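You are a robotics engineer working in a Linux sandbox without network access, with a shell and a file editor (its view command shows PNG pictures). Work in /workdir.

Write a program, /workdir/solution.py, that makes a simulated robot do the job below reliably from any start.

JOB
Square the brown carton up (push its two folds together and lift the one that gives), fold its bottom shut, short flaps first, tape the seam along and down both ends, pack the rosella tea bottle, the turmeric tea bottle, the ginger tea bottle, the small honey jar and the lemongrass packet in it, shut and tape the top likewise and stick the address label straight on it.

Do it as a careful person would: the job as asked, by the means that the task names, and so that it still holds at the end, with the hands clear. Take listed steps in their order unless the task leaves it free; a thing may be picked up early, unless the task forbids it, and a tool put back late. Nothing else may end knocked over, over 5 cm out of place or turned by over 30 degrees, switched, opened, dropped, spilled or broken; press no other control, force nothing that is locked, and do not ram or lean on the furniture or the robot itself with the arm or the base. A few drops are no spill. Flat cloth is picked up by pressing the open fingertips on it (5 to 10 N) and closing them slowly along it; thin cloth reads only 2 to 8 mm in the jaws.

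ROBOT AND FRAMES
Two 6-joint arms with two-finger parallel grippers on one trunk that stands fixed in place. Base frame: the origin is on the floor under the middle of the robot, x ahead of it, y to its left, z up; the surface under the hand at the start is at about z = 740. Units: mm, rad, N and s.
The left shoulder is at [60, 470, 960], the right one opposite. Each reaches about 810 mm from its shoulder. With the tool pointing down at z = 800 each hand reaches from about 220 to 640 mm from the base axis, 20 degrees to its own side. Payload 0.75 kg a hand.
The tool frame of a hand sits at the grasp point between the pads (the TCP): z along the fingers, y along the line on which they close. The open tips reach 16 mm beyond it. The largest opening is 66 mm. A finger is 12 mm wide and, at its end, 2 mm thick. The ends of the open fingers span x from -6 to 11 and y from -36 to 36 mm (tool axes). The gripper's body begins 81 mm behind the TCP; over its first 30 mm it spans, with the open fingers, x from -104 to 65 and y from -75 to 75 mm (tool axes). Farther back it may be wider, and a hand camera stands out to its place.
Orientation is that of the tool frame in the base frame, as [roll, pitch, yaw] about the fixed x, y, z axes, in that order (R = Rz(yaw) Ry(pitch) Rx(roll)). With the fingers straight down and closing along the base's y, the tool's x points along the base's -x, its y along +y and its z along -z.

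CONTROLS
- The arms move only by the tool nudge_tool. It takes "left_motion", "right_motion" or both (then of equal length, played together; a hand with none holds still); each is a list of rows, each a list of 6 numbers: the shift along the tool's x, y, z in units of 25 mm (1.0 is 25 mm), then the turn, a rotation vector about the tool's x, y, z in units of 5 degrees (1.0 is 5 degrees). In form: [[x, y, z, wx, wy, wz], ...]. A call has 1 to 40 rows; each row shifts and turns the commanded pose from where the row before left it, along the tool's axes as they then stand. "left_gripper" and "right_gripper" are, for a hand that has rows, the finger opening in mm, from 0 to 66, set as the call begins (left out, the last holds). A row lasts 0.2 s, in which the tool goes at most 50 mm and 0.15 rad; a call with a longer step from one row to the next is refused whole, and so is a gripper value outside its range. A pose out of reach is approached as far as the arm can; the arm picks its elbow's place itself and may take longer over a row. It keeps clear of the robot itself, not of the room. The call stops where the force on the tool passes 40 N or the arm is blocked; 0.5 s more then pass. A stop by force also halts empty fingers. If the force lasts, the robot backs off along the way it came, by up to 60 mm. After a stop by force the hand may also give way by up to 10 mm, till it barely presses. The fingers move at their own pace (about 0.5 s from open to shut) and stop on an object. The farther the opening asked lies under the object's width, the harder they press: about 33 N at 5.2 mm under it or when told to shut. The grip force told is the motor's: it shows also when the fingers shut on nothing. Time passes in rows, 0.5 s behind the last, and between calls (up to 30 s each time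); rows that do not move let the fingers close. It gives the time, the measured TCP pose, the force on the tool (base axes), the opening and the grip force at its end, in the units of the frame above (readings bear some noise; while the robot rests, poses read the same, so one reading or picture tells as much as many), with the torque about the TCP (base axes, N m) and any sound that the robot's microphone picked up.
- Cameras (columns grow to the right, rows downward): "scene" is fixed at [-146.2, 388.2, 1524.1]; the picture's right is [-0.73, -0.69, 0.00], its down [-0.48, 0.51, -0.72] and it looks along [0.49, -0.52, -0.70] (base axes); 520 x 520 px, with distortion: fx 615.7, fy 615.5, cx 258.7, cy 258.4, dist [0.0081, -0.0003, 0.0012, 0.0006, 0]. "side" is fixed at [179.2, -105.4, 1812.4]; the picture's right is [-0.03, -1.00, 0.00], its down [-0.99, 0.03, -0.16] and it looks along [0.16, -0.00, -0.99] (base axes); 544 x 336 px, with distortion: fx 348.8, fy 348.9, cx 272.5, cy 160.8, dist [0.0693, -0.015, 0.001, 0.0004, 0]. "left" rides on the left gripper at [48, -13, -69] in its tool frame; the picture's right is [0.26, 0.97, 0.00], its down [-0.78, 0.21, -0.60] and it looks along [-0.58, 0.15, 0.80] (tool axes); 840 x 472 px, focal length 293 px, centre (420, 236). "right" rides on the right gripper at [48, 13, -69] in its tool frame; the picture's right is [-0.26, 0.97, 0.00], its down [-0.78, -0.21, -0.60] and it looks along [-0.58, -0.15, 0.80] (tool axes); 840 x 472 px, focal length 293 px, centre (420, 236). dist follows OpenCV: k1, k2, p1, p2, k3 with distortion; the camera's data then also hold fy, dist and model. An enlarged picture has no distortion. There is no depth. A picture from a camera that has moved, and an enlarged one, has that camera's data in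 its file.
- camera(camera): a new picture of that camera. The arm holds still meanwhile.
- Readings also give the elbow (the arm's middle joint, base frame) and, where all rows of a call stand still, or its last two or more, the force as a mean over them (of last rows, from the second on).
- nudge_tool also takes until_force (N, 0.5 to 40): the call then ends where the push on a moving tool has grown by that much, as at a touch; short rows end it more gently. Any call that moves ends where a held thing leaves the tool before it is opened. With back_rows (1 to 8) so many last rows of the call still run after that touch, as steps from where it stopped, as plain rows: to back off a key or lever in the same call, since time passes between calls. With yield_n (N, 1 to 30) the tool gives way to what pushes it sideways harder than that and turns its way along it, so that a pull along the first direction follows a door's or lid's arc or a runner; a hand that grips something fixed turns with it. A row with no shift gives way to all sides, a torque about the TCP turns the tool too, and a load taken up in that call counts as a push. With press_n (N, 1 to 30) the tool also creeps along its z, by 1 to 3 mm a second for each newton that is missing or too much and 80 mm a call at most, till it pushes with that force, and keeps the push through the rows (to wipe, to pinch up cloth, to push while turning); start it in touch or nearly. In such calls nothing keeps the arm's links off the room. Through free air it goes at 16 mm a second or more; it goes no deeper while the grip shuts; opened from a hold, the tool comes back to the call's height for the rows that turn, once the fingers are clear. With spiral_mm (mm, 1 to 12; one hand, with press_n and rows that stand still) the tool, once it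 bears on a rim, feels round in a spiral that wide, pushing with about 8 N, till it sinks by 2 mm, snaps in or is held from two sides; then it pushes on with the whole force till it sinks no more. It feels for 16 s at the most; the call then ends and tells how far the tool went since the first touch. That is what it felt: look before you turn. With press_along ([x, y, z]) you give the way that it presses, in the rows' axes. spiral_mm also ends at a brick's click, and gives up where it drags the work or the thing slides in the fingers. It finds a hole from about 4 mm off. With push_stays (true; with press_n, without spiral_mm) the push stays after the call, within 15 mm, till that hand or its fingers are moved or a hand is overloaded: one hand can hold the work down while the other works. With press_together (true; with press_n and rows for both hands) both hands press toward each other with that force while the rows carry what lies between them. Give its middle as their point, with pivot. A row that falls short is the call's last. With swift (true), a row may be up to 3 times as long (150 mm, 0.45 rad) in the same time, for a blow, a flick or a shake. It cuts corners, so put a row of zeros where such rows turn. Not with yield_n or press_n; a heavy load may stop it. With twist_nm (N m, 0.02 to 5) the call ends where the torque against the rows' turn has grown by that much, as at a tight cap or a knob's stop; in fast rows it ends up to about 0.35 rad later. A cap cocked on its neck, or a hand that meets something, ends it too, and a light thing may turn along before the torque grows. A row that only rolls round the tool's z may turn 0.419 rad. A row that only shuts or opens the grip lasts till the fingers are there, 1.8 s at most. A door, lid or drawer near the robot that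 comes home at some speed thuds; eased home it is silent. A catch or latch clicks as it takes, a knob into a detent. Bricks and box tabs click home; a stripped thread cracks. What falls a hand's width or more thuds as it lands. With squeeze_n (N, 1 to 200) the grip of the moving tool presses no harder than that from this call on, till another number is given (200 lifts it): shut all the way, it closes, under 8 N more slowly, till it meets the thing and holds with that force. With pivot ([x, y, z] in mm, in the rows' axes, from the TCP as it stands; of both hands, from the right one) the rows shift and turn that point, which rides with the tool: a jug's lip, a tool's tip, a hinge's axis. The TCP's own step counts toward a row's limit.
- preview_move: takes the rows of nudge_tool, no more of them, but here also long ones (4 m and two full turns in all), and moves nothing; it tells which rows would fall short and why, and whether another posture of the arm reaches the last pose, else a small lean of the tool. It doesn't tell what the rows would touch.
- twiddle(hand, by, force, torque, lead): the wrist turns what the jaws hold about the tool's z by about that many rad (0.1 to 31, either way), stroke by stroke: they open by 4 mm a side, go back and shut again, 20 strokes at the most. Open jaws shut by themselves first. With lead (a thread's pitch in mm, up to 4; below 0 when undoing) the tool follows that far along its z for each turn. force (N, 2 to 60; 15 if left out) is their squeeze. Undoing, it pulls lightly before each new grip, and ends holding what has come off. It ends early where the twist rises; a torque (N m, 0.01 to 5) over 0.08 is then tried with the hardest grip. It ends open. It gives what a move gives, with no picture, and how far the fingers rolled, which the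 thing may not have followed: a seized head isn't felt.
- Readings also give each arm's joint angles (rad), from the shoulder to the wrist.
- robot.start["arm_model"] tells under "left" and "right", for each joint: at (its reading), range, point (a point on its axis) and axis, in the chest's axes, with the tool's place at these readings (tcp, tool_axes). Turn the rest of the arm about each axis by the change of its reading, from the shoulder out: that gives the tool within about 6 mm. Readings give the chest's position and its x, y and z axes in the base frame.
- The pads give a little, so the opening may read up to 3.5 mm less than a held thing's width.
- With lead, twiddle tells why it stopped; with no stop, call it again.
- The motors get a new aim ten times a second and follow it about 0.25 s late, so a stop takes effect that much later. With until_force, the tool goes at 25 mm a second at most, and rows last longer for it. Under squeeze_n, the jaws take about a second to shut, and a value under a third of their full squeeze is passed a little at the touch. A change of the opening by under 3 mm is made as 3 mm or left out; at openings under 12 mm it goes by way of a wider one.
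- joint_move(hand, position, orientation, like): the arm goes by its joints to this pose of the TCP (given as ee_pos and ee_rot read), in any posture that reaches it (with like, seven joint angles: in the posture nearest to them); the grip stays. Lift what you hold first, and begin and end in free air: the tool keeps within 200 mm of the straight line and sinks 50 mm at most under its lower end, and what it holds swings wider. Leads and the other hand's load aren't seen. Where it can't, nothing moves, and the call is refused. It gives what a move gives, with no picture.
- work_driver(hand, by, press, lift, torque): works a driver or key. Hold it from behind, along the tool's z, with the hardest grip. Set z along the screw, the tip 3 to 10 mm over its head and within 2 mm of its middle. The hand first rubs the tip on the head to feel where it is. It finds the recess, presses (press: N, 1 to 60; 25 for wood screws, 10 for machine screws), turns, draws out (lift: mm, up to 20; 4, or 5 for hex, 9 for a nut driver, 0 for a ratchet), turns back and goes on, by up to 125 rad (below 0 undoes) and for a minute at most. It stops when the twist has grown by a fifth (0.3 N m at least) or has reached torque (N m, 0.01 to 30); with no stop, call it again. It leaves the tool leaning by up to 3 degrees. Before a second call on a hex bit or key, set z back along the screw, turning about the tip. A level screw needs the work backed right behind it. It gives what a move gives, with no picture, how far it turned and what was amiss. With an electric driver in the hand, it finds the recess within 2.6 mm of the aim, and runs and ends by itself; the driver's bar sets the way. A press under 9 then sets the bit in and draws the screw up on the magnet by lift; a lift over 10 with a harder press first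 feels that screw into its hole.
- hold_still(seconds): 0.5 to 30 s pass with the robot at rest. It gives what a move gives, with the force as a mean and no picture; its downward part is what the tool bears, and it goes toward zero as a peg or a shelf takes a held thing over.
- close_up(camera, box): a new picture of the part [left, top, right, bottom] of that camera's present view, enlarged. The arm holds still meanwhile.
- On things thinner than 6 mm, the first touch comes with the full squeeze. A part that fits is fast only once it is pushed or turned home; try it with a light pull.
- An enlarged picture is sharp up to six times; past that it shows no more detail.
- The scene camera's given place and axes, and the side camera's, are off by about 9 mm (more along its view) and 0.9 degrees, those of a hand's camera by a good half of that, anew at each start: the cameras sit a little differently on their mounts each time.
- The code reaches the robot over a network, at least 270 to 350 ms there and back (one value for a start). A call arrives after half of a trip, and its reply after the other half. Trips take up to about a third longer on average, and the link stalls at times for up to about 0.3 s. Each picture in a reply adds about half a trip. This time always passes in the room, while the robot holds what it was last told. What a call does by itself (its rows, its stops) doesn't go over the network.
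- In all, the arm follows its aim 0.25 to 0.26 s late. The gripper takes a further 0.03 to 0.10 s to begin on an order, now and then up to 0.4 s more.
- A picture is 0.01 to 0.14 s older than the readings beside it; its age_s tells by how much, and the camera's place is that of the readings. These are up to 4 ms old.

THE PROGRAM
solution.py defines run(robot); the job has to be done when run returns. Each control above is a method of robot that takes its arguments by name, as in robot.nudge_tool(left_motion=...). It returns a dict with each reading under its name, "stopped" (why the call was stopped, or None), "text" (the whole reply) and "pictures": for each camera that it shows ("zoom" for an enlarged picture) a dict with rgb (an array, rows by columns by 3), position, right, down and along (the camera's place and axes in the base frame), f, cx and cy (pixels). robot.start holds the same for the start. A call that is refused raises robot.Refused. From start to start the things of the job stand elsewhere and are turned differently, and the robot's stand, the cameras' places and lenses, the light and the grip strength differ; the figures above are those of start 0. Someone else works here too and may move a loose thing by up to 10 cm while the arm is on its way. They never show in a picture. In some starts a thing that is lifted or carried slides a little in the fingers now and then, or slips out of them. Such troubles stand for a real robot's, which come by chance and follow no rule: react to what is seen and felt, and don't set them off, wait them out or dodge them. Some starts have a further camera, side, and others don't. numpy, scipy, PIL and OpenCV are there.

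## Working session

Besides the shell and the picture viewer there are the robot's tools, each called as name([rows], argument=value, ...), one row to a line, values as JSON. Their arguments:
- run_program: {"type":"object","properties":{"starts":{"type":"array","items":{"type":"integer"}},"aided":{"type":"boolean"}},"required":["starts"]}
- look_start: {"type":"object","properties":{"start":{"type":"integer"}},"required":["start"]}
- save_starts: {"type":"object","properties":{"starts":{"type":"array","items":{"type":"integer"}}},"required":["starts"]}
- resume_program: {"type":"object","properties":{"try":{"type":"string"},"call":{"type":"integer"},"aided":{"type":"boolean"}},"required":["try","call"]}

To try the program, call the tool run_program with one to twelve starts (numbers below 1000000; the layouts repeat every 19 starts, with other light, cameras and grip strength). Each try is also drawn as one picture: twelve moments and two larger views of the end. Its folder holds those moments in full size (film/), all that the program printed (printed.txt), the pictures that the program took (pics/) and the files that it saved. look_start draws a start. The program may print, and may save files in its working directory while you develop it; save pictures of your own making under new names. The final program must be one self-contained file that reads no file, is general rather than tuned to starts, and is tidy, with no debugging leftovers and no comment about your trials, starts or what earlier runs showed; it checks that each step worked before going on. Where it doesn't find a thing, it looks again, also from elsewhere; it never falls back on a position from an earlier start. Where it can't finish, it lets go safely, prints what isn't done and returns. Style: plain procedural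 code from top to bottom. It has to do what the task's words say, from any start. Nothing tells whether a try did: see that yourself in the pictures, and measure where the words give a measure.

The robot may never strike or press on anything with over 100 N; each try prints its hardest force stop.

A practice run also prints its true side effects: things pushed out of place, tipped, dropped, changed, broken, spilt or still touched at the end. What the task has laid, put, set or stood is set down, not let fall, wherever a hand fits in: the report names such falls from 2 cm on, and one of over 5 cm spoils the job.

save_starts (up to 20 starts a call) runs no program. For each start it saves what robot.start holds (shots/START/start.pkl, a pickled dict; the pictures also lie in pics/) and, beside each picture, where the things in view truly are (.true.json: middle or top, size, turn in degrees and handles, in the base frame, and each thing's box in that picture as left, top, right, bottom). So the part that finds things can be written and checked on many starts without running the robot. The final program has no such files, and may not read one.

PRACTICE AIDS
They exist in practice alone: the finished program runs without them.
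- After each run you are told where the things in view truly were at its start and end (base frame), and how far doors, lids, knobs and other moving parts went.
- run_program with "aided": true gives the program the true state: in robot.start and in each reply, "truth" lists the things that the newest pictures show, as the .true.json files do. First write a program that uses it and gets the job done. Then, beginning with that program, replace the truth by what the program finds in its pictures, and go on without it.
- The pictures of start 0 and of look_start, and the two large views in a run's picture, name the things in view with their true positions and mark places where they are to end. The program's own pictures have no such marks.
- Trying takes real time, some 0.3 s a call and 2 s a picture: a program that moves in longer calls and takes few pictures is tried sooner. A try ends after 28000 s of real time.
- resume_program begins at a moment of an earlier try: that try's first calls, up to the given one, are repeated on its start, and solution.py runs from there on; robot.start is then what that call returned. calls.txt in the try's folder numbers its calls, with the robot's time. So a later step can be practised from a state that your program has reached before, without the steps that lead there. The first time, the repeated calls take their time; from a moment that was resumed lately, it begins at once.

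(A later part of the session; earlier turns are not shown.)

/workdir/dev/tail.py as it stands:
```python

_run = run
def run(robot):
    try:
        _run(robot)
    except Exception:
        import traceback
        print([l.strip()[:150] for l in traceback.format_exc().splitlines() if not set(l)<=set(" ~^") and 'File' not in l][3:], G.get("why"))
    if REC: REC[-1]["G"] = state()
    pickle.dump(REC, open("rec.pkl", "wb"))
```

```bash
cd /workdir/dev; cat lib.py
```

```text
import math
import numpy as np
import cv2
from scipy.spatial.transform import Rotation as Rot

TABLE = 740.0
X, Y, Z = np.eye(3)
rad = math.radians
deg = math.degrees
G = {"cmd": {}, "aim": {}, "way": {}, "push": {}, "load": {"left": None, "right": None}, "now": None, "robot": None}
SHOULDER = {"left": np.array([60.0, 470.0, 960.0]), "right": np.array([60.0, -470.0, 960.0])}


class Trouble(Exception):
    pass


def unit(v):
    v = np.asarray(v, float)
    return v / np.linalg.norm(v)


def rotv(axis, angle):
    return Rot.from_rotvec(unit(axis) * angle).as_matrix()


def pose(p, R=None):
    T = np.eye(4)
    T[:3, 3] = p
    if R is not None:
        T[:3, :3] = R
    return T


def at(T, p):
    return np.asarray(p, float) @ T[:3, :3].T + T[:3, 3]


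def inv(T):
    return pose(-T[:3, :3].T @ T[:3, 3], T[:3, :3].T)


def shifted(T, d):
    return pose(T[:3, 3] + np.asarray(d, float), T[:3, :3])


def axes(z, x):
    """Tool axes with the fingers along z and the camera's side toward x."""
    z = unit(z)
    x = unit(np.asarray(x, float) - np.dot(x, z) * z)
    return np.column_stack([x, np.cross(z, x), z])


def down(heading, lean=0.0):
    """Fingers down, the back of the hand toward heading, the tips leaning that way."""
    h = np.array([math.cos(heading), math.sin(heading), 0.0])
    return axes(-Z * math.cos(lean) + h * math.sin(lean), -h * math.cos(lean) - Z * math.sin(lean))


def blend(A, B, t):
    w = Rot.from_matrix(A[:3, :3].T @ B[:3, :3]).as_rotvec()
    return pose(A[:3, 3] + t * (B[:3, 3] - A[:3, 3]), A[:3, :3] @ Rot.from_rotvec(w * t).as_matrix())


def turn_between(A, B):
    return Rot.from_matrix(A[:3, :3].T @ B[:3, :3]).magnitude()


def Rx(a):
    c, s = math.cos(a), math.sin(a)
    return np.array([[1, 0, 0], [0, c, -s], [0, s, c]])


def Ry(a):
    c, s = math.cos(a), math.sin(a)
    return np.array([[c, 0, s], [0, 1, 0], [-s, 0, c]])


def Rz(a):
    c, s = math.cos(a), math.sin(a)
    return np.array([[c, -s, 0], [s, c, 0], [0, 0, 1]])


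UPPER, FORE, HAND, BEND = 305.9, 300.0, 199.7, 0.1974
LIMITS = np.array([[-3.054, 3.054], [-1.815, 1.221], [0.2, 3.106], [-3.054, 3.054], [-1.832, 2.199], [-3.054, 3.054]])
STIFFNESS = np.array([67.0, 200.0, 240.0, 80.0, 140.0, 10.0])
TOOL = np.array([[0, 0, 1], [0, 1, 0], [-1, 0, 0]], float)


def fk(hand, q):
    """Tool pose, elbow and wrist for the six joint angles."""
    s = -1 if hand == "left" else 1
    R = Rz(s * q[0])
    elbow = SHOULDER[hand] + R @ Ry(q[1] + BEND) @ Z * UPPER
    R = R @ Ry(q[1] + q[2] - math.pi / 2)
    wrist = elbow + R @ X * FORE
    R = R @ Rx(s * q[3]) @ Ry(q[4]) @ Rx(s * q[5])
    return pose(wrist + R @ X * HAND, R @ TOOL), elbow, wrist


def ik(hand, T, flip=False):
    """Joint angles (elbow up) for a tool pose, or None where the wrist cannot get there."""
    s = -1 if hand == "left" else 1
    w = T[:3, 3] - T[:3, 2] * HAND - SHOULDER[hand]
    d = np.linalg.norm(w)
    if not 60 < d < UPPER + FORE:
        return None
    heading = math.atan2(w[1], w[0])
    up = math.atan2(math.hypot(w[0], w[1]), w[2]) - math.acos((UPPER ** 2 + d * d - FORE ** 2) / (2 * UPPER * d))
    q1 = up - BEND
    q2 = math.pi - math.acos((UPPER ** 2 + FORE ** 2 - d * d) / (2 * UPPER * FORE)) + BEND
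    M = (Rz(heading) @ Ry(q1 + q2 - math.pi / 2)).T @ T[:3, :3] @ TOOL.T
    k = -1 if flip else 1
    q4 = k * math.acos(np.clip(M[0, 0], -1, 1))
    q3 = math.atan2(k * M[1, 0], -k * M[2, 0])
    q5 = math.atan2(k * M[0, 1], k * M[0, 2])
    return np.array([s * heading, q1, q2, s * q3, q4, s * q5])


def follow(hand, poses, q, margin=0.02):
    """The joints along a path from q on, or None if it leaves their range or makes the wrist jump."""
    out = []
    for T in poses:
        options = [a for a in (ik(hand, T), ik(hand, T, True)) if a is not None]
        if not options:
            return None
        new = min(options, key=lambda a: np.abs(a - q).sum())
        if np.abs(new - q).max() > 1.2 or (new < LIMITS[:, 0] + margin).any() or (new > LIMITS[:, 1] - margin).any():
            G["why"] = (len(out), q.round(2).tolist(), new.round(2).tolist())
            return None
        q = new
        out.append(q)
    return np.array(out)


def joints(hand):
    return np.delete(np.array(G["now"][hand + "_joint angles"]), 2)


def tool(hand):
    now = G["now"]
    return pose(now[hand + "_ee_pos"], Rot.from_euler("xyz", now[hand + "_ee_rot"]).as_matrix())


def force(hand):
    return np.array(G["now"][hand + "_contact_force"])


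def gap(hand):
    return G["now"][hand + "_finger_gap"]


def call(name, **args):
    reply = getattr(G["robot"], name)(**args)
    if "left_ee_pos" in reply:
        G["now"] = reply
    G["last"] = reply
    return reply


def jacobian(hand, q, point=(0, 0, 0)):
    """How a point that rides with the tool shifts (mm) and turns for each joint's turn."""
    T = fk(hand, q)[0]
    moved = [fk(hand, q + 1e-5 * e)[0] for e in np.eye(6)]
    return np.array([np.r_[at(M, point) - at(T, point), Rot.from_matrix(M[:3, :3] @ T[:3, :3].T).as_rotvec()] for M in moved]).T / 1e-5


def lag(hand, q, way):
    """How far the joints rest off their command, by sag and friction, after turning that way (-1 to 1)."""
    T, elbow, wrist = fk(hand, q)
    turn = q[0] * (-1 if hand == "left" else 1)
    e, w, t = ((p - SHOULDER[hand]) @ [math.cos(turn), math.sin(turn), 0] for p in (elbow, wrist, T[:3, 3]))
    upper, fore = (0.5 * e + w + 0.3 * t) / 1.8, (w + 0.4 * t) / 1.4 - e
    sag = np.array([0, 52e-6 * upper, 24e-6 * fore, 0, 0, 0])
    friction = np.array([0.0025, 38e-6 * abs(upper), 24e-6 * abs(fore), 0.002, 0.0035, 0.001])
    return sag - friction * way


def give(hand, q, push):
    """The joints' lead that makes the tool push with that force (N), its load's weight borne."""
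    torque = jacobian(hand, q)[:3].T @ push if np.any(push) else np.zeros(6)
    if G["load"][hand]:
        weight, point = G["load"][hand]
        torque += jacobian(hand, q, point)[2] * weight
    return torque / 1000 / STIFFNESS


def count(a, b, step, turn):
    return max(1, math.ceil(np.linalg.norm(b[:3, 3] - a[:3, 3]) / step), math.ceil(turn_between(a, b) / turn))


def rows(start, poses):
    out = []
    for T in poses:
        D = inv(start) @ T
        out.append([float(v) for v in np.r_[D[:3, 3] / 25, Rot.from_matrix(D[:3, :3]).as_rotvec() / rad(5)]])
        start = T
    return out


def per_hand(value, hand, default=None):
    return value.get(hand, default) if isinstance(value, dict) else default if value is None else value


def move(left=None, right=None, step=25.0, turn=0.11, grip=None, push=None, rest=0, **options):
    """Straight moves through the given poses; two hands' lists are played side by side.

    The commands lead the poses by the joints' sag and friction and by what the push at the end takes."""
    goals = {h: g if isinstance(g, list) else [g] for h, g in (("left", left), ("right", right)) if g is not None}
    poses = {h: [G["aim"][h]] for h in goals}
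    for i in range(max(len(g) for g in goals.values())):
        ends = {h: (poses[h][-1], g[min(i, len(g) - 1)]) for h, g in goals.items()}
        n = max(count(a, b, step, turn) for a, b in ends.values())
        for h, (a, b) in ends.items():
            poses[h] += [blend(a, b, (k + 1) / n) for k in range(n)]
    plan = {}
    for h in goals:
        qs = follow(h, poses[h] + [poses[h][-1]] * rest, joints(h))
        if qs is None:
            raise Trouble(f"the {h} hand cannot reach {np.round(poses[h][-1][:3, 3])}")
        way, before, after = G["way"][h], G["push"][h], np.array(per_hand(push, h, np.zeros(3)), float)
        plan[h] = []
        for k in range(1, len(qs)):
            way = np.clip(way + (qs[k] - qs[k - 1]) / 0.001, -1, 1)
            now = before + (after - before) * min(1, k / min(3, len(qs) - 1))
            q = qs[k] - lag(h, qs[k], way) + give(h, qs[k], now)
            plan[h].append((fk(h, q)[0], fk(h, qs[k])[0], way, now))
    for i in range(0, len(plan[h]), 40):
        args = dict(options)
        for h in plan:
            args[h + "_motion"] = rows(G["cmd"][h], [p[0] for p in plan[h][i:i + 40]])
            if per_hand(grip, h) is not None:
                args[h + "_gripper"] = float(per_hand(grip, h))
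        reply = call("nudge_tool", **args)
        reply["stopped"] = reply["stopped"] or next((k for k in reply if "out of reach" in k), None)
        if reply["stopped"]:
            forget()
            return reply["stopped"]
        for h in plan:
            G["cmd"][h], G["aim"][h], G["way"][h], G["push"][h] = plan[h][i:i + 40][-1]
    return None


def forget():
    """After a stop the commands are where the hands are."""
    for h in SHOULDER:
        G["cmd"][h], G["aim"][h], G["way"][h], G["push"][h] = tool(h), tool(h), np.zeros(6), np.zeros(3)


def mv(hand, goal, **options):
    return move(**{hand: goal}, **options)


def rel(hand, shift, **options):
    return mv(hand, shifted(G["aim"][hand], shift), **options)


def arc(hand, goal):
    """Poses from the present aim to the goal with the joints turning evenly."""
    a, b = ik(hand, G["aim"][hand]), ik(hand, goal)
    if a is None or b is None:
        raise Trouble(f"the {hand} hand cannot reach {np.round(goal[:3, 3])}")
    n = max(1, math.ceil(np.abs(b - a).max() / 0.1))
    return [fk(hand, a + (b - a) * (i + 1) / n)[0] for i in range(n)]


def travel(left=None, right=None, **options):
    goals = {h: arc(h, g) for h, g in (("left", left), ("right", right)) if g is not None}
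    return move(**goals, step=36, turn=0.12, **options)


def swing(hand, T, flip=False):
    q = ik(hand, T, flip)
    way = np.sign(q - joints(hand))
    C = fk(hand, q - lag(hand, q, way))[0]
    call("joint_move", hand=hand, position=[float(v) for v in C[:3, 3]],
         orientation=[float(v) for v in Rot.from_matrix(C[:3, :3]).as_euler("xyz")],
         like=[float(v) for v in np.insert(q, 2, 0)])
    G["cmd"][hand], G["aim"][hand], G["way"][hand], G["push"][hand] = C, T, way, np.zeros(3)


def begin(robot):
    G["robot"] = robot
    G["now"] = G["last"] = robot.start
    if "left_ee_pos" not in robot.start:
        call("hold_still", seconds=0.5)
    forget()
```

```bash
cd /workdir/dev; for f in common.py sq.py st.py dbg.py build.sh; do echo "#### $f"; cat $f; done
```

```text
#### common.py
def tip(p,z,R): return pose(np.r_[p[:2],z]-16*R[:,2],R)
def CF():
    c=truth('brown carton'); return pose(c['centre'],Rz(rad(c['yaw'])))
def gs(tag):
    st(tag,['right']); g=truth('tape gun')
    if g: print('   gun',g['centre'],g['yaw'],g['tilt'],g['handles'])
    for n,t in truth().items():
        if 'tape' in n and 'gun' not in n: print('   ',t)
def feel(hand,T,depth=8):
    """lower onto a surface expected at T; returns offset of touch from T"""
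    mv(hand,[shifted(T,[0,0,12]),shifted(T,[0,0,-depth])],step=6)
    return tool(hand)[2,3]-T[2,3]
def touch(hand,T,depth=6,above=14):
    """Lower onto a surface expected at T; returns how far above T the tool came to rest."""
    mv(hand,shifted(T,[0,0,above]),step=15)
    mv(hand,shifted(T,[0,0,-depth]),step=3)
    return tool(hand)[2,3]-T[2,3]
def settle(hand,T,tol=1.0,mask=(1,1,1)):
    """Go to T and correct the aim by the readings; returns the aim's offset."""
    off=np.zeros(3)
    for _ in range(3):
        mv(hand,shifted(T,off),step=6)
        e=(T[:3,3]-tool(hand)[:3,3])*mask
        if np.abs(e).max()<tol: break
        off+=e
    return off
def start2():
    swing('left',pose([330,150,950],down(rad(-60)))); swing('right',pose([350,-300,950],down(rad(30))))
def finger(p,z,R,side,w=66):
    """pose with the tip of one finger (side = +-1 along tool y) at p"""
    return pose(np.r_[p[:2],z]-R@[0,side*w/2,16],R)
def ang(name):
    t=truth(name); return t['now'] if t else None
#### sq.py
CORNER=np.array([-6,0,16.])
def folds(th,ps):
    th,ps=rad(th),rad(ps)
    return 220*np.array([0,math.cos(ps),math.sin(ps)]), 150*np.array([0,-math.cos(th-ps),math.sin(th-ps)])
def crack(hover=4.5,leanL=12,leanR=22,F=18):
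    start2(); C=CF()
    RL=down(rad(-90),rad(leanL)); RR=down(rad(90),rad(leanR))
    travel(left=tip(at(C,[-121,0,0]),870,RL),right=tip(at(C,[276,0,0]),790,RR),grip=0)
    T=tip(at(C,[-121,0,0]),740+6*math.sin(rad(leanL)),RL); dl=touch('left',T,4)
    L0=shifted(T,[0,0,dl-2]); mv('left',L0)
    z0=740+6*math.sin(rad(leanR))
    T=tip(at(C,[276,0,0]),z0,RR); dz=touch('right',T,2)
    off=settle('right',tip(at(C,[271,0,0]),z0+dz+hover,RR),0.6)
    R0=shifted(tip(at(C,[254,0,0]),z0+dz+hover,RR),off)
    mv('right',R0,step=3)
    for f in (F/2,F):
        move(left=L0,right=R0,push={'left':[0,-0.85*f,-7],'right':[0,f,0]},rest=2)
    mv('right',shifted(R0,[0,3,35]),push=[0,F,0],step=3); st('lift'); cs()
    a0,c0=folds(16.4,0)
    G['A0']=at(tool('left'),CORNER)-a0; G['C0']=at(tool('right'),CORNER)-c0
def squeeze(th,ps,ll,lr,F,dy=0):
    a,c=folds(th,ps); A=G['A0']+a+[0,dy,0]; C=G['C0']+c+[0,dy,0]; d=unit(A-C)*F
    RL=down(rad(-90),rad(ll)); RR=down(rad(90),rad(lr))
    move(left=pose(A-RL@CORNER,RL),right=pose(C-RR@CORNER,RR),push={'left':-d,'right':d},step=8,turn=0.04); st(f'{th},{ps}'); cs()
#### st.py
HANDS=(('left',1),('right',-1))
def look(n,P=None,r=240):
    zoom(n,[350,-170,850] if P is None else P,r); cs(n)
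def flatten(top,hold):
    crack()
    for a in ((30,4,18,22,14,-20),(45,6,28,20,11,-50),(60,6,40,20,8,-85),(75,6,46,20,6,-120),(84,4,50,20,5,-150)): squeeze(*a)
    RR=down(rad(90),rad(20))
    def go(th,F):
        C=G['C0']+folds(th,0)[1]+[0,-150,0]
        mv('right',pose(C-RR@CORNER,RR),push=F,step=8); st(f'{th}',['right']); cs()
    go(88,[0,4,-12])
    rel('left',[0,90,60]); cs('left off')
    for th,F in ((100,[0,3,-12]),(115,[0,2,-11]),(top,[0,0,-9])): go(th,F)
    call('hold_still',seconds=hold); cs('held')
    go(115,[0,0,-4]); go(100,[0,0,-1]); go(88,[0,0,0])
    rel('right',[0,-25,25],step=8); look('z1')
def clamp(c,yaw,phi,inc,off,half=113,skew=rad(-45)):
    """poses of both hands on the short walls; c carton middle, off grip point in the carton's (rotating) frame"""
    B=Rz(yaw)@Ry(phi); out={}
    for h,s in HANDS:
        R=B@Ry(skew)@down(-s*math.pi/2,math.pi/2-inc)
        out[h]=pose(c+B@(np.array(off)+[0,s*half,0])-R@[-6*np.clip(inc/0.15,-1,1),0,16],R)
    return out
def squeezing(yaw,F): return {h:Rz(yaw)@[0,-s*F,0] for h,s in HANDS}
def stand(goal,F=7):
    t=truth('brown carton'); yaw=rad(t['yaw']+90); th=rad(ang('left wall') or 90)
    c=np.array(t['centre'])+Rz(yaw)@[0,-75*math.cos(th),74]
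    off=[-5,0,20]; inc=rad(35)
    a=clamp(c,yaw,0,inc,off,140)
    travel(**{h:shifted(T,[0,0,110]) for h,T in a.items()},grip=66)
    move(**a); move(**clamp(c,yaw,0,inc,off,113),step=8); st('near'); cs()
    move(**clamp(c,yaw,0,inc,off,110),push=squeezing(yaw,F),rest=4); st('clamp'); look('z1')
    move(**clamp(c+[0,0,50],yaw,0,inc,off,110),push=squeezing(yaw,F),step=10); st('lift'); cs()
    top=np.array([goal[0],goal[1],925.])
    path=[clamp(c+[0,0,50]+(top-c-[0,0,50])*min(1,k/6),yaw*(1-k/9),rad(10*k),inc,off,110) for k in range(1,10)]
    move(**{h:[p[h] for p in path] for h,s in HANDS},push=squeezing(0,F),step=15,turn=0.09); st('turned'); look('z2')
    e=np.array([goal[0],goal[1],879.])
    move(**clamp(e,0,rad(90),inc,off,110),push=squeezing(0,F),step=8); st('down'); cs()
    move(**clamp(e,0,rad(90),inc,off,140),step=8); look('z3'); print(truth('brown carton'),truth('inside'))
def BOX(rim=946):
    """frame at the middle of the rim, y along the seam"""
    t=truth('inside')
    yaw=(t['yaw']+180)%180-90
    return pose([t['top'][0],t['top'][1],rim],Rz(rad(yaw)))
def short_pose(B,s,phi,r,lean,clear=0):
    R=down(-s*math.pi/2,lean)
    d=np.array([0,-s*math.sin(phi),math.cos(phi)]); n=np.array([0,s*math.cos(phi),math.sin(phi)])
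    p=np.array([0,s*106.5,-3.5])+r*d+(3.5+clear+6*abs(n@R[:,0]))*n
    return B@pose(p-16*R[:,2],R),-B[:3,:3]@n
def shorts(B,top=135,hold=8,r=42,F=4):
    def go(phis,lean,F,clear=0,**k):
        P={h:[short_pose(B,s,rad(p),r,rad(lean),clear) for p in phis] for h,s in HANDS}
        move(**{h:[p[0] for p in P[h]] for h in P},push={h:P[h][-1][1]*F for h in P},**k); st(f's{phis[-1]}'); cs()
    go([0],45,0,25,grip=0)
    go([0],45,0,2,step=8)
    go([10,20,30],42,2,step=6); go([45,60],36,F,step=6); go([75,90],30,F,step=6); go([105,120,top],25,F,step=6)
    look('z4'); call('hold_still',seconds=hold); cs('held')
    go([120,100,80],25,0,step=8)
    move(**{h:shifted(G['aim'][h],B[:3,:3]@[0,s*70,70]) for h,s in HANDS}); look('z5')
#### dbg.py
_log=open("log.txt","w")
_print=print
def print(*a):
    _print(*a,file=_log,flush=True)
import time, pickle, json
np.set_printoptions(precision=1, suppress=True, linewidth=200)
def snap(name, cam="scene", box=None):
    r = call("close_up", camera=cam, box=box) if box else call("camera", camera=cam)
    p = r["pictures"]["zoom" if box else cam]
    cv2.imwrite(name + ".png", p["rgb"][:, :, ::-1])
    json.dump(dict({k: (v.tolist() if hasattr(v, "tolist") else v) for k, v in p.items() if k != "rgb"}, truth=r.get("truth"), now={k: v for k, v in G["now"].items() if k.startswith(("left", "right"))}), open(name + ".json", "w"))
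    return p
def truth(name=None):
    d = {t["name"]: t for t in G["last"].get("truth", [])}
    return d if name is None else d.get(name) or next((t for n, t in d.items() if n.endswith(name)), None)
def st(tag="", hands=("left", "right")):
    s = f"{tag} t={G['now']['time_s']:.0f}"
    for h in hands:
        T = tool(h); C = G["aim"][h]
        s += f" |{h[0]} {T[:3,3].round().astype(int)} e={T[:3,3]-C[:3,3]} F={force(h).round().astype(int)} g={gap(h):.0f}"
    if G["now"]["stopped"]: s += " STOP " + str(G["now"]["stopped"])[:90]
    extra=[k for k in G["now"] if not k.startswith(("left_","right_","chest","left joints","right joints","stop")) and k not in("stopped","text","time_s","truth","pictures","arm_model")]
    for k in extra: s+=f" <{k}: {G['now'][k]}>"
    print(s)
def cs(tag=""):
    d = truth(); s = tag
    c = d.get("brown carton")
    if c: s += f" C={np.array(c['centre']).astype(int)} {c['yaw']:g}/{c['tilt']}"
    for n, t in sorted(d.items()):
        if "now" in t and t["now"] and "back wall" not in n:
            w = n.split()[2:]
            s += " " + w[0][0] + w[1][0] + f"={t['now']:g}"
    print(s)

def handview(name, hand, cam="scene", r=130, back=90):
    zoom(name, at(tool(hand), [0, 0, -back]), r, cam)
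def zoom(name, P, r=200, cam="scene"):
    c = CAMS.get(cam) or snap("tmp", cam)
    if cam in ("scene", "side"): CAMS[cam] = c
    d = np.asarray(P) - c["position"]; z = d @ c["along"]
    u = c["cx"] + c["f"] * (d @ c["right"]) / z; v = c["cy"] + c["f"] * (d @ c["down"]) / z
    H, W = c["rgb"].shape[:2]; k = min(c["f"] * r / z, H / 2); kw = k * W / H
    u = np.clip(u, kw, W - kw); v = np.clip(v, k, H - k)
    return snap(name, cam, [int(u - kw), int(v - k), int(u + kw), int(v + k)])
CAMS = {}
REC = []
_call = call
def call(name, **args):
    if REC: REC[-1]["G"] = state()
    r = _call(name, **args)
    REC.append({"name": name, "args": args, "reply": {k: v for k, v in r.items() if k not in ("pictures", "text")}})
    return r

def state():
    import copy
    return copy.deepcopy({k: v for k, v in G.items() if k not in ("robot", "now", "last")})
#### build.sh
#!/bin/sh
# usage: build.sh exp.py  -> solution.py
cd /workdir/dev; cat lib.py dbg.py "$@" tail.py > ../solution.py; python3 -m py_compile ../solution.py
```

```bash
cd /workdir/dev; for f in cal0.py e14.py fit4.py e13.py tail.py; do echo "#### $f"; cat $f; done; ls ../runs
```

```text
#### cal0.py
import sys,glob,time,pickle
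from vis0 import *
from scipy.optimize import least_squares
np.set_printoptions(precision=2,suppress=True,linewidth=200)
def rays(p,uv):
    uv=np.asarray(uv,float).reshape(-1,1,2)
    K=np.array([[p['f'],0,p['cx']],[0,p.get('fy',p['f']),p['cy']],[0,0,1]])
    n=cv2.undistortPoints(uv,K,np.array(p.get('dist',[0]*5),float))[:,0]
    d=np.c_[n,np.ones(len(n))]; return d/np.linalg.norm(d,axis=1,keepdims=True)
def frame(p):
    R=np.column_stack([p['right'],p['down'],p['along']]); return pose(p['position'],Rot.from_matrix(R).as_matrix())
def features(p):
    g=cv2.cvtColor(np.ascontiguousarray(p['rgb']),cv2.COLOR_RGB2GRAY)
    mask=(cv2.GaussianBlur(g,(0,0),4)>70).astype(np.uint8)
    k,d=cv2.SIFT_create(1500,contrastThreshold=0.02,enable_precise_upscale=True).detectAndCompute(g,mask)
    d=np.sqrt(d/(d.sum(1,keepdims=True)+1e-6))
    return rays(p,[x.pt for x in k]),d
def views(d,sel=None):
    V=[]
    for f in sorted(glob.glob(d+'/*.json')):
        n=f.split('/')[-1][:-5]
        if n=='tmp' or n[:5] in('scene','side0','side1') and not n.endswith('15'): continue
        cam='left' if n[0]=='l' else 'right' if n[0]=='r' else 'scene' if 'scene' in n else 'side'
        if sel and not sel(n,cam): continue
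        p=load(f[:-5]); v=dict(name=n,cam=cam,T=frame(p),p=p)
        if cam in SHOULDER:
            now=p['now']; T=pose(now[cam+'_ee_pos'],Rot.from_euler('xyz',now[cam+'_ee_rot']).as_matrix())
            v['q']=np.delete(np.array(now[cam+'_joint angles']),2); v['M']=inv(T)@v['T']
        v['r'],v['d']=features(p); V.append(v)
    return V
OFF={'left':0,'right':18,'scene':36,'side':42}
PRIOR=np.r_[np.tile(np.r_[rad(1.5)*np.ones(3),rad(3)*np.ones(3),rad(1.5)*np.ones(6),4*np.ones(3),rad(.5)*np.ones(3)],2),np.tile(np.r_[8*np.ones(3),rad(.7)*np.ones(3)],2)]
def place(v,x):
    x=x[OFF[v['cam']]:]
    if v['cam'] in SHOULDER: return fk(v['cam'],v['q']+x[:6]+x[6:12]*v['q'])[0]@v['M']@pose(x[12:15],Rot.from_rotvec(x[15:18]).as_matrix())
    return pose(v['T'][:3,3]+x[:3],Rot.from_rotvec(x[3:6]).as_matrix()@v['T'][:3,:3])
def match(V,ratio=0.8):
    out=[]
    for i,a in enumerate(V):
        for j,b in enumerate(V[:i]):
            if np.linalg.norm(a['T'][:3,3]-b['T'][:3,3])<40: continue
            S=a['d']@b['d'].T; k=S.argmax(1); n=np.arange(len(k)); best=S[n,k]; mutual=S.argmax(0)[k]==n
            S[n,k]=0; ok=mutual&(1-best<ratio**2*(1-S.max(1)))
            out+=[np.r_[i,j,a['r'][m],b['r'][k[m]]] for m in np.flatnonzero(ok)]
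    return np.array(out)
def misses(V,M,x):
    T=np.array([place(v,x) for v in V]); A,B=T[M[:,0].astype(int)],T[M[:,1].astype(int)]
    a=np.einsum('nij,nj->ni',A[:,:3,:3],M[:,2:5]); b=np.einsum('nij,nj->ni',B[:,:3,:3],M[:,5:8]); t=B[:,:3,3]-A[:,:3,3]
    na,nb=np.cross(t,a),np.cross(t,b); e=(na*b).sum(1)/np.sqrt((na**2+nb**2).sum(1))
    c=np.cross(a,b); da=(nb*c).sum(1)/(c*c).sum(1); db=(na*c).sum(1)/(c*c).sum(1)
    return e,da,db,A[:,:3,3]+a*da[:,None]
def solve(V,M,verbose=True):
    x=np.zeros(48)
    e,da,db,P=misses(V,M,x); M=M[(np.abs(e)<0.15)&(da>150)&(db>150)]
    for s in (0.05,0.03,0.02,0.012,0.008,0.005,0.003,0.002,0.002,0.0015,0.0015,0.0015):
        e,da,db,P=misses(V,M,x); w=1/(1+(e/s)**2)/s*((da>150)&(db>150))/2
        Jm=np.array([(misses(V,M,x+d*1e-3)[0]-e)/1e-3 for d in np.diag(PRIOR)]).T*w[:,None]
        H=Jm.T@Jm+np.eye(48); x=x-PRIOR*np.linalg.solve(H,Jm.T@(w*e)+x/PRIOR)
    e,da,db,P=misses(V,M,x); ok=np.abs(e)<0.003
    if verbose: print('matches',len(M),'inliers',ok.sum(),'median px',np.median(np.abs(e[ok]))*293,'per view',np.bincount(M[ok][:,:2].astype(int).ravel(),minlength=len(V)))
    return x,P[ok],M[ok]
def show(x):
    for h in SHOULDER: y=x[OFF[h]:]; print(' ',h,'a',np.degrees(y[:6]),'b',np.degrees(y[6:12]),'m',y[12:15],np.degrees(y[15:18]))
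    for h in('scene','side'): y=x[OFF[h]:]; print(' ',h,y[:3],np.degrees(y[3:6]))
if __name__=='__main__':
    for s in sys.argv[1:]:
        t=time.time(); V=views(f'/workdir/runs/033_start{s}'); t1=time.time(); M=match(V); t2=time.time(); x,P,Mi=solve(V,M); show(x); print(t1-t,t2-t1,time.time()-t2)
        pickle.dump((x,P),open(f'/tmp/cal{s}.pkl','wb'))
        if s=='19':
            import fit3
            for h in SHOULDER:
                y=x[OFF[h]:]; L=np.array([at(inv(fk(h,d[0]+y[:6]+y[6:12]*d[0])[0]),d[2]) for d in fit3.data(19,h)]); print('  bottle in tool',L.mean(0),L.std(0))
#### e14.py
TOUR={'left': [[0.68, -0.02, 1.79, -0.0, 1.37, 0.16], [1.12, 0.3, 0.87, 0.07, 2.04, 0.69], [-0.26, 0.4, 1.69, 0.63, 1.96, -0.51], [1.22, 0.1, 0.98, -0.69, 1.53, -2.04], [1.07, 0.07, 2.42, -1.96, 0.99, 0.02], [0.84, 0.75, 0.78, -0.29, 1.87, -1.54], [0.96, 0.26, 1.87, -0.58, 0.39, -1.32], [0.68, -0.45, 2.53, 0.41, 0.43, -1.86], [-0.51, -0.35, 2.54, 1.03, 0.96, -2.21], [-0.51, 0.25, 2.14, 0.76, 1.8, -2.19], [-0.28, 0.46, 1.74, 1.08, 1.59, -1.65], [0.39, -0.24, 2.44, 1.7, 1.16, -0.75], [0.98, 0.13, 2.01, 0.9, 0.49, 0.06], [0.55, -0.77, 2.46, 1.4, 0.55, 0.25], [0.8, 0.26, 2.02, 1.68, 0.51, -0.47], [-0.59, -0.4, 2.54, 1.09, 1.65, 0.91], [-0.28, -0.21, 2.68, 1.83, 0.6, 1.63], [1.17, -0.15, 1.43, -0.42, 1.12, 2.44], [0.42, 0.66, 0.68, 1.16, 1.83, 1.59], [0.68, -0.02, 1.79, -0.0, 1.37, 0.16]], 'right': [[0.68, -0.02, 1.79, 0.0, 1.37, 0.16], [1.2, 0.17, 1.0, -0.45, 1.93, 0.12], [1.07, 0.03, 2.05, -1.82, 0.54, -1.25], [1.22, 0.36, 1.58, -0.69, 1.35, -0.95], [-0.3, 0.47, 1.44, 0.62, 1.98, -1.09], [-0.54, -0.68, 2.5, 0.55, 0.89, -1.82], [-0.34, -0.64, 1.97, 0.75, 1.42, -2.53], [1.16, 0.24, 0.83, -0.76, 1.53, -1.84], [1.16, 0.46, 0.74, -1.01, 1.97, -1.91], [-0.8, -0.09, 2.57, 1.0, 1.52, -0.68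], [-0.7, -0.08, 2.64, 1.38, 1.49, -0.31], [-0.7, -0.48, 2.26, 1.06, 1.76, 0.57], [0.61, 0.37, 1.85, 1.62, 0.62, 0.03], [0.68, -0.51, 2.28, 1.46, 0.35, 0.96], [-0.7, -0.2, 2.5, 0.9, 1.15, 2.37], [0.83, -0.58, 2.36, 0.04, 0.78, 1.68], [0.85, 0.11, 2.09, -0.89, 0.34, 2.59], [0.51, -0.62, 2.02, 0.69, 0.76, 1.08], [0.09, 0.36, 0.77, 1.4, 1.92, 1.84], [0.68, -0.02, 1.79, 0.0, 1.37, 0.16]]}
def run(robot):
    begin(robot)
    for h in TOUR: swing(h,fk(h,np.array(TOUR[h][0]))[0])
    for i in range(len(TOUR['left'])):
        if i: travel(**{h:fk(h,np.array(TOUR[h][i]))[0] for h in TOUR})
        st(i)
        if i<19:
            snap(f'l{i:02d}','left'); snap(f'r{i:02d}','right')
        if i in (0,5,9,15):
            snap(f'scene{i:02d}','scene'); snap(f'side{i:02d}','side')
        if i==15:
            for c in('scene','side'):
                zoom(f'z{c}A',[650,-200,850],300,c); zoom(f'z{c}B',[400,50,770],300,c); zoom(f'z{c}C',[380,-400,750],300,c)
#### fit4.py
from fit3 import *
def torque(h,q):
    T,e,w=fk(h,q); J=jacobian(h,q,(0,0,-90)); Jw=jacobian(h,q,(0,0,-HAND))
    t=-J[2]*12-Jw[2]*8
    t[1]+=np.hypot(*(e-SHOULDER[h])[:2])*np.sign(q[1]+BEND)*14
    t+=-jacobian(h,q,(0,0,43))[2]*1.5
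    return t/1000
for s in (19,38):
  for h in names:
    D=data(s,h); tq=[torque(h,d[0]) for d in D]
    def fit(name,extra,n):
        def f(x): return np.concatenate([at(fk(h,d[0]+np.r_[x[:5],0]+extra(x[8:],d,t))[0],x[5:8])-d[2] for d,t in zip(D,tq)])
        r=least_squares(f,np.r_[np.zeros(7),40,np.zeros(n)]); print(s,h,name,'off',np.degrees(r.x[:5]),'pt',r.x[5:8],'extra',np.degrees(r.x[8:]),'rms',r.fun.reshape(-1,3).std(0)); return r
    fit('dir ',lambda x,d,t:np.r_[x,0]*d[5],5)
    fit('flex',lambda x,d,t:np.r_[0,x,0]*t,4)
    fit('sign',lambda x,d,t:np.r_[0,x,0]*np.tanh(t/0.1),4)
    fit('scal',lambda x,d,t:x*d[0],6)
    r=fit('sin ',lambda x,d,t:x[:6]*np.sin(d[0])+x[6:]*np.cos(d[0]),12)
#### e13.py
def run(robot):
    begin(robot)
    rng=np.random.default_rng(1)
    names={'left':'ginger tea bottle','right':'turmeric tea bottle'}
    P={h:np.array(truth(n)['centre']) for h,n in names.items()}
    R={'left':down(rad(0)),'right':down(rad(0))}
    swing('left',pose([330,300,1000],R['left'])); swing('right',pose([330,-250,1000],R['right']))
    for h in names:
        travel(**{h:pose([*P[h][:2],900],R[h])},grip=66); mv(h,pose([*P[h][:2],835],R[h]),step=10); rel(h,[0,0,0],grip=0,rest=4); rel(h,[0,0,170]); st(h)
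        travel(**{h:pose([330,300 if h=='left' else -300,1020],R[h])})
    for i in range(60):
        goals={}
        for h,s in (('left',1),('right',-1)):
            q0=ik(h,G['aim'][h])
            for _ in range(5000):
                q=q0+rng.normal(size=6)*[.25,.25,.3,.6,.45,.8]
                if (q<LIMITS[:,0]+.15).any() or (q>LIMITS[:,1]-.15).any() or q[4]<0.3 or abs(q[3])>2.2: continue
                ok=True
                for t in np.linspace(0.1,1,6):
                    T,e,w=fk(h,q0+(q-q0)*t); p=T[:3,3]; b=at(T,[0,0,110])
                    ok&= 260<p[0]<480 and 125<s*p[1]<520 and s*b[1]>80 and s*w[1]>130 and 230<b[0]<540 and 950<p[2]<1200 and b[2]>880 and w[2]>960 and T[2,2]<0.1 and np.linalg.norm(w-SHOULDER[h])<585 and w[0]>200
                if ok: break
            else: q=q0
            goals[h]=fk(h,q)[0]
        travel(**goals)
        st(i)
#### tail.py

_run = run
def run(robot):
    try:
        _run(robot)
    except Exception:
        import traceback
        print([l.strip()[:150] for l in traceback.format_exc().splitlines() if not set(l)<=set(" ~^") and 'File' not in l][3:], G.get("why"))
    if REC: REC[-1]["G"] = state()
    pickle.dump(REC, open("rec.pkl", "wb"))
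002_start1
003_start1
004_start3
005_start14
006_start14
007_start14
008_start14
009_start14
010_start14
011_start14
012_start14
013_start14
014_start14
014_start6
015_start14
015_start6
017_start14
017_start33
017_start6
018_start14
018_start33
018_start6
019_start14
019_start33
019_start6
020_start14
020_start6
021_start14
021_start33
022_start14
022_start33
023_start14
023_start33
024_start14
025_start14
025_start33
025_start52
026_start14
026_start33
026_start52
026_start71
027_start14
027_start33
027_start52
027_start71
028_start14
029_start14
030_start14
031_start14
032_start0
032_start19
032_start38
033_start10
033_start14
033_start19
033_start5
```

View /workdir/start0/pics/000_scene.png

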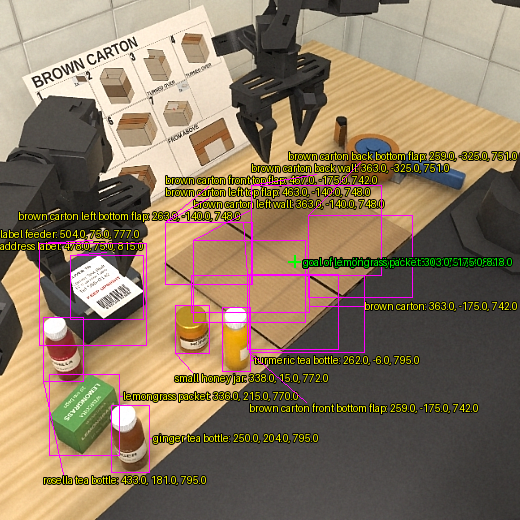

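```bash
cd /workdir/dev; cat fit3.py vis0.py lay.py mont.py mkres.py dry.py; ls ../runs/033_start14 | head -80
```

```text
import pickle,sys
from lib import *
from scipy.optimize import least_squares
np.set_printoptions(precision=2,suppress=True,linewidth=200)
names={'left':'ginger tea bottle','right':'turmeric tea bottle'}
def data(s,h):
    R=pickle.load(open(f'/workdir/runs/032_start{s}/rec.pkl','rb')); out=[]; prev=None
    for r in R[11:]:
        p=r['reply']; t=[x for x in p['truth'] if x['name']==names[h]]
        q=np.delete(np.array(p[h+'_joint angles']),2)
        if t and prev is not None: out.append((q,pose(p[h+'_ee_pos'],Rot.from_euler('xyz',p[h+'_ee_rot']).as_matrix()),np.array(t[0]['centre']),t[0]['tilt'],t[0]['yaw'],np.sign(q-prev)))
        prev=q
    return out
if __name__=='__main__':
  for s in (19,38,0):
    for h in names:
        D=data(s,h)
        if s==0:
            print(h,np.array([at(inv(d[1]),d[2]) for d in D[:24]]).round().T); continue
        L=np.array([at(inv(d[1]),d[2]) for d in D]); print(s,h,len(D),'in tool: mean',L.mean(0),'sd',L.std(0),'fk-read',np.abs([fk(h,d[0])[0][:3,3]-d[1][:3,3] for d in D]).max())
        def f(x): return np.concatenate([at(fk(h,d[0]+np.r_[x[:5],0])[0],x[5:8])-d[2] for d in D])
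        r=least_squares(f,np.r_[np.zeros(7),40]); print('   offsets deg',np.degrees(r.x[:5]),'pt',r.x[5:],'rms',r.fun.reshape(-1,3).std(0))
import json,numpy as np,cv2,sys
from lib import *
def load(f):
    p=json.load(open(f+'.json')); p['rgb']=cv2.imread(f+'.png')[:,:,::-1]
    for k in('position','right','down','along'): p[k]=np.array(p[k])
    return p
def project(p,P):
    d=np.asarray(P,float)-p['position']; z=d@p['along']; x=d@p['right']/z; y=d@p['down']/z
    if 'dist' in p:
        k1,k2,p1,p2,k3=p['dist']; r=x*x+y*y; s=1+r*(k1+r*(k2+r*k3))
        x,y=x*s+2*p1*x*y+p2*(r+2*x*x),y*s+p1*(r+2*y*y)+2*p2*x*y
    return np.stack([p['cx']+p['f']*x,p['cy']+p.get('fy',p['f'])*y],-1)
def rect(p,T,xs,ys,s=2,grid=20):
    x,y=np.meshgrid(np.arange(xs[0],xs[1],1/s),np.arange(ys[1],ys[0],-1/s))
    uv=project(p,at(T,np.stack([x,y,0*x],-1))).astype(np.float32)
    im=cv2.remap(np.ascontiguousarray(p['rgb']),uv[...,0],uv[...,1],cv2.INTER_CUBIC)
    if grid:
        o=im.copy()
        for g in range(int(np.ceil(xs[0]/grid))*grid,int(xs[1]),grid):
            u=int((g-xs[0])*s); cv2.line(o,(u,0),(u,9999),(255,255,255),1); cv2.putText(im,str(g),(u+1,10),0,.33,(0,0,0)) ; cv2.putText(o,str(g),(u+1,10),0,.33,(0,0,0))
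        for g in range(int(np.ceil(ys[0]/grid))*grid,int(ys[1]),grid):
            v=int((ys[1]-g)*s); cv2.line(o,(0,v),(9999,v),(255,255,255),1); cv2.putText(im,str(g),(1,v-1),0,.33,(0,0,0)); cv2.putText(o,str(g),(1,v-1),0,.33,(0,0,0))
        im=cv2.addWeighted(im,.7,o,.3,0)
    return im
import json,glob,numpy as np,cv2
from lib import *
from vis0 import *
def things(s):
    d={}
    for f in glob.glob(f'/workdir/shots/{s}/pics/*.true.json'):
        j=json.load(open(f))
        for t in (j if isinstance(j,list) else j.get('things',j)): d[t['name']]=t
    return d
if __name__=='__main__':
  ims=[]
  k=0.33
  for s in range(19):
    d=things(s)
    p=load(f'/workdir/shots/{s}/pics/000_side')
    # top-down, x up, y left
    T=pose([0,0,740],Rz(rad(-90)))
    im=rect(p,T,(-420,760),(100,860),k,0).copy()
    def px(P): return (int((-P[1]+420)*k),int((860-P[0])*k))
    def box(c,yaw,x0,x1,y0,y1,col):
        C=pose(c,Rz(rad(yaw))); cv2.polylines(im,[np.array([px(at(C,[x,y,0])) for x,y in((x0,y0),(x1,y0),(x1,y1),(x0,y1))])],True,col,1)
    for n,t in d.items():
        if n=='brown carton': box(t['centre'],t['yaw'],-110,260,-140,140,(255,255,0))
        elif 'carton' in n or 'size' not in t or 'centre' not in t: continue
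        else: box(t['centre'],t['yaw'],-t['size'][0]/2,t['size'][0]/2,-t['size'][1]/2,t['size'][1]/2,(0,255,255) if 'gun' in n or 'label' in n else (255,0,255))
    cv2.putText(im,str(s),(3,14),0,.55,(255,0,0),2)
    ims.append(im)
  ims.append(ims[0]*0)
  cv2.imwrite('/tmp/a.png',np.vstack([np.hstack(ims[i:i+4]) for i in range(0,20,4)])[:,:,::-1])
#!/usr/bin/env python3
"""mont.py [-c cols] [-w width] [-r run] names... -> /tmp/a.png ; name[:l,t,r,b]"""
import sys,glob,cv2,numpy as np,argparse,os
ap=argparse.ArgumentParser(); ap.add_argument('-c',type=int,default=3); ap.add_argument('-w',type=int,default=500); ap.add_argument('-r',default=None); ap.add_argument('-s',default=None); ap.add_argument('-o',default='/tmp/a.png'); ap.add_argument('n',nargs='*')
a=ap.parse_args()
runs=sorted(glob.glob('/workdir/runs/*'),key=lambda p:int(os.path.basename(p).split('_')[0]))
num=lambda r:int(os.path.basename(r).split('_')[0])
n0=num(runs[-1]) if a.r is None else int(a.r)
ds=[r for r in runs if num(r)==n0 and (a.s is None or r.endswith('start'+a.s))]; d=ds
ims=[]
for n in a.n or ['*']:
    n,_,box=n.partition(':')
    for f in sorted(glob.glob(n) if n.startswith('/') else sum((glob.glob(f'{d}/{n}.png') for d in ds),[])):
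        if f.endswith('film.png') and n=='*': continue
        im=cv2.imread(f)
        if box:
            l,t,r,b=map(int,box.split(',')); im=im[t:b,l:r]
        im=cv2.resize(im,(a.w,round(im.shape[0]*a.w/im.shape[1])),interpolation=cv2.INTER_AREA if im.shape[1]>a.w else cv2.INTER_CUBIC)
        cv2.putText(im,(f.split('start')[-1].split('/')[0]+' ' if len(ds)>1 else '')+os.path.basename(f)[:-4],(4,18),0,.6,(255,255,0),2); ims.append(im)
rows=[]
for i in range(0,len(ims),a.c):
    r=ims[i:i+a.c]; h=max(x.shape[0] for x in r)
    r=[np.pad(x,((0,h-x.shape[0]),(0,0),(0,0))) for x in r]+[np.zeros((h,a.w,3),np.uint8)]*(min(a.c,len(ims))-len(r))
    rows.append(np.hstack(r))
cv2.imwrite(a.o,np.vstack(rows)); print(d,len(ims))
#!/usr/bin/env python3
"""mkres.py run start call -> res.py holding the program's state after that call of that try"""
import sys,pickle,base64,glob
run,start,n=map(int,sys.argv[1:4])
d=glob.glob(f'/workdir/runs/{run:03d}_start{start}*')[0]
R=pickle.load(open(d+'/rec.pkl','rb'))
total=len(open(d+'/calls.txt').read().strip().splitlines())
i=n-1-(total-len(R))
print(d,'calls',total,'rec',len(R),'index',i,R[i]['name'])
assert i>=0
now=next((r['reply'] for r in R[i::-1] if 'left_ee_pos' in r['reply']),None)
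open('/workdir/dev/res.py','w').write(f'''
def resume(robot):
    import base64
    g,now=pickle.loads(base64.b64decode({base64.b64encode(pickle.dumps((R[i]['G'],now)))!r}))
    G.update(g); G["robot"]=robot; G["last"]=robot.start; G["now"]=robot.start if "left_ee_pos" in robot.start else now
''')
#!/usr/bin/env python3
"""dry.py [run start call | start]: kinematic dry run of ../solution.py with frozen truth"""
import sys,pickle,glob,os,numpy as np,json,runpy
sys.path.insert(0,'/workdir/dev')
from lib import *
a=list(map(int,sys.argv[1:]))
class R:
    class Refused(Exception): pass
    def __init__(s):
        st=a[1] if len(a)==3 else a[0]
        try: s0=pickle.load(open(f'/workdir/shots/{st}/start.pkl','rb'))
        except FileNotFoundError: s0=pickle.load(open(f'/workdir/shots/{st%19}/start.pkl','rb'))
        s.pics=s0['pictures']; s.now={k:v for k,v in s0.items() if k!='pictures'}; s.truth={}
        from lay import things
        s.truth=things(st%19); s.start=dict(s0,truth=list(s.truth.values()))
        if len(a)==3:
            d=glob.glob(f'/workdir/runs/{a[0]:03d}_start{a[1]}')[0]; REC=pickle.load(open(d+'/rec.pkl','rb'))
            i=a[2]-1-(len(open(d+'/calls.txt').read().strip().splitlines())-len(REC))
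            for r in REC[:i+1]:
                if 'left_ee_pos' in r['reply']: s.now=dict(r['reply'])
                s.truth.update({t['name']:t for t in r['reply'].get('truth',[])})
            s.start=dict(s.now,truth=list(s.truth.values()))
        s.T={h:pose(s.now[h+'_ee_pos'],Rot.from_euler('xyz',s.now[h+'_ee_rot']).as_matrix()) for h in SHOULDER}
        if len(a)==3: s.T=dict(REC[i]['G']['cmd'])
        s.q={h:np.delete(np.array(s.now[h+'_joint angles']),2) for h in SHOULDER}; s.n=0
    def reply(s,dt):
        s.n+=1; r=s.now=dict(s.now,stopped=None,truth=list(s.truth.values())); r['time_s']+=dt
        for h in SHOULDER:
            r[h+'_ee_pos']=list(s.T[h][:3,3]); r[h+'_ee_rot']=list(Rot.from_matrix(s.T[h][:3,:3]).as_euler('xyz')); r[h+'_joint angles']=list(np.insert(s.q[h],2,0))
        return r
    def nudge_tool(s,**k):
        for h in SHOULDER:
            for row in k.get(h+'_motion',[]):
                n=len(k[h+'_motion']); row=np.array(row)
                if np.linalg.norm(row[:3])>2 or np.linalg.norm(row[3:])*rad(5)>0.15: print('DRY: row too long',row)
                s.T[h]=s.T[h]@pose(row[:3]*25,Rot.from_rotvec(row[3:]*rad(5)).as_matrix())
                q=follow(h,[s.T[h]],s.q[h],0)
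                if q is None: print('DRY: unreachable',h,s.T[h][:3,3].round())
                else: s.q[h]=q[0]
            if h+'_gripper' in k: s.now[h+'_finger_gap']=k[h+'_gripper']
        return s.reply(1+0.2*n)
    def joint_move(s,hand,position,orientation,like):
        s.T[hand]=pose(position,Rot.from_euler('xyz',orientation).as_matrix()); s.q[hand]=np.delete(like,2); return s.reply(3)
    def hold_still(s,seconds): return s.reply(seconds)
    def camera(s,camera): return {'pictures':{camera:s.pics[camera]},'truth':list(s.truth.values())}
    def close_up(s,camera,box): return {'pictures':{'zoom':s.pics[camera]},'truth':list(s.truth.values())}
os.makedirs('/tmp/dry',exist_ok=True); r=R(); os.chdir('/tmp/dry')
m=runpy.run_path('/workdir/solution.py'); m['run'](r)
L=open('log.txt').read().splitlines(); print('dry: calls',r.n,'time %.0f'%r.now['time_s'],'| last:',L[-1][:500] if L else '')
calls.txt
film
film.png
l00.json
l00.png
l01.json
l01.png
l02.json
l02.png
l03.json
l03.png
l04.json
l04.png
l05.json
l05.png
l06.json
l06.png
l07.json
l07.png
l08.json
l08.png
l09.json
l09.png
l10.json
l10.png
l11.json
l11.png
l12.json
l12.png
l13.json
l13.png
l14.json
l14.png
l15.json
l15.png
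l16.json
l16.png
l17.json
l17.png
l18.json
l18.png
log.txt
pics
printed.txt
r00.json
r00.png
r01.json
r01.png
r02.json
r02.png
r03.json
r03.png
r04.json
r04.png
r05.json
r05.png
r06.json
r06.png
r07.json
r07.png
r08.json
r08.png
r09.json
r09.png
r10.json
r10.png
r11.json
r11.png
r12.json
r12.png
r13.json
r13.png
r14.json
r14.png
r15.json
r15.png
r16.json
r16.png
r17.json
r17.png
```

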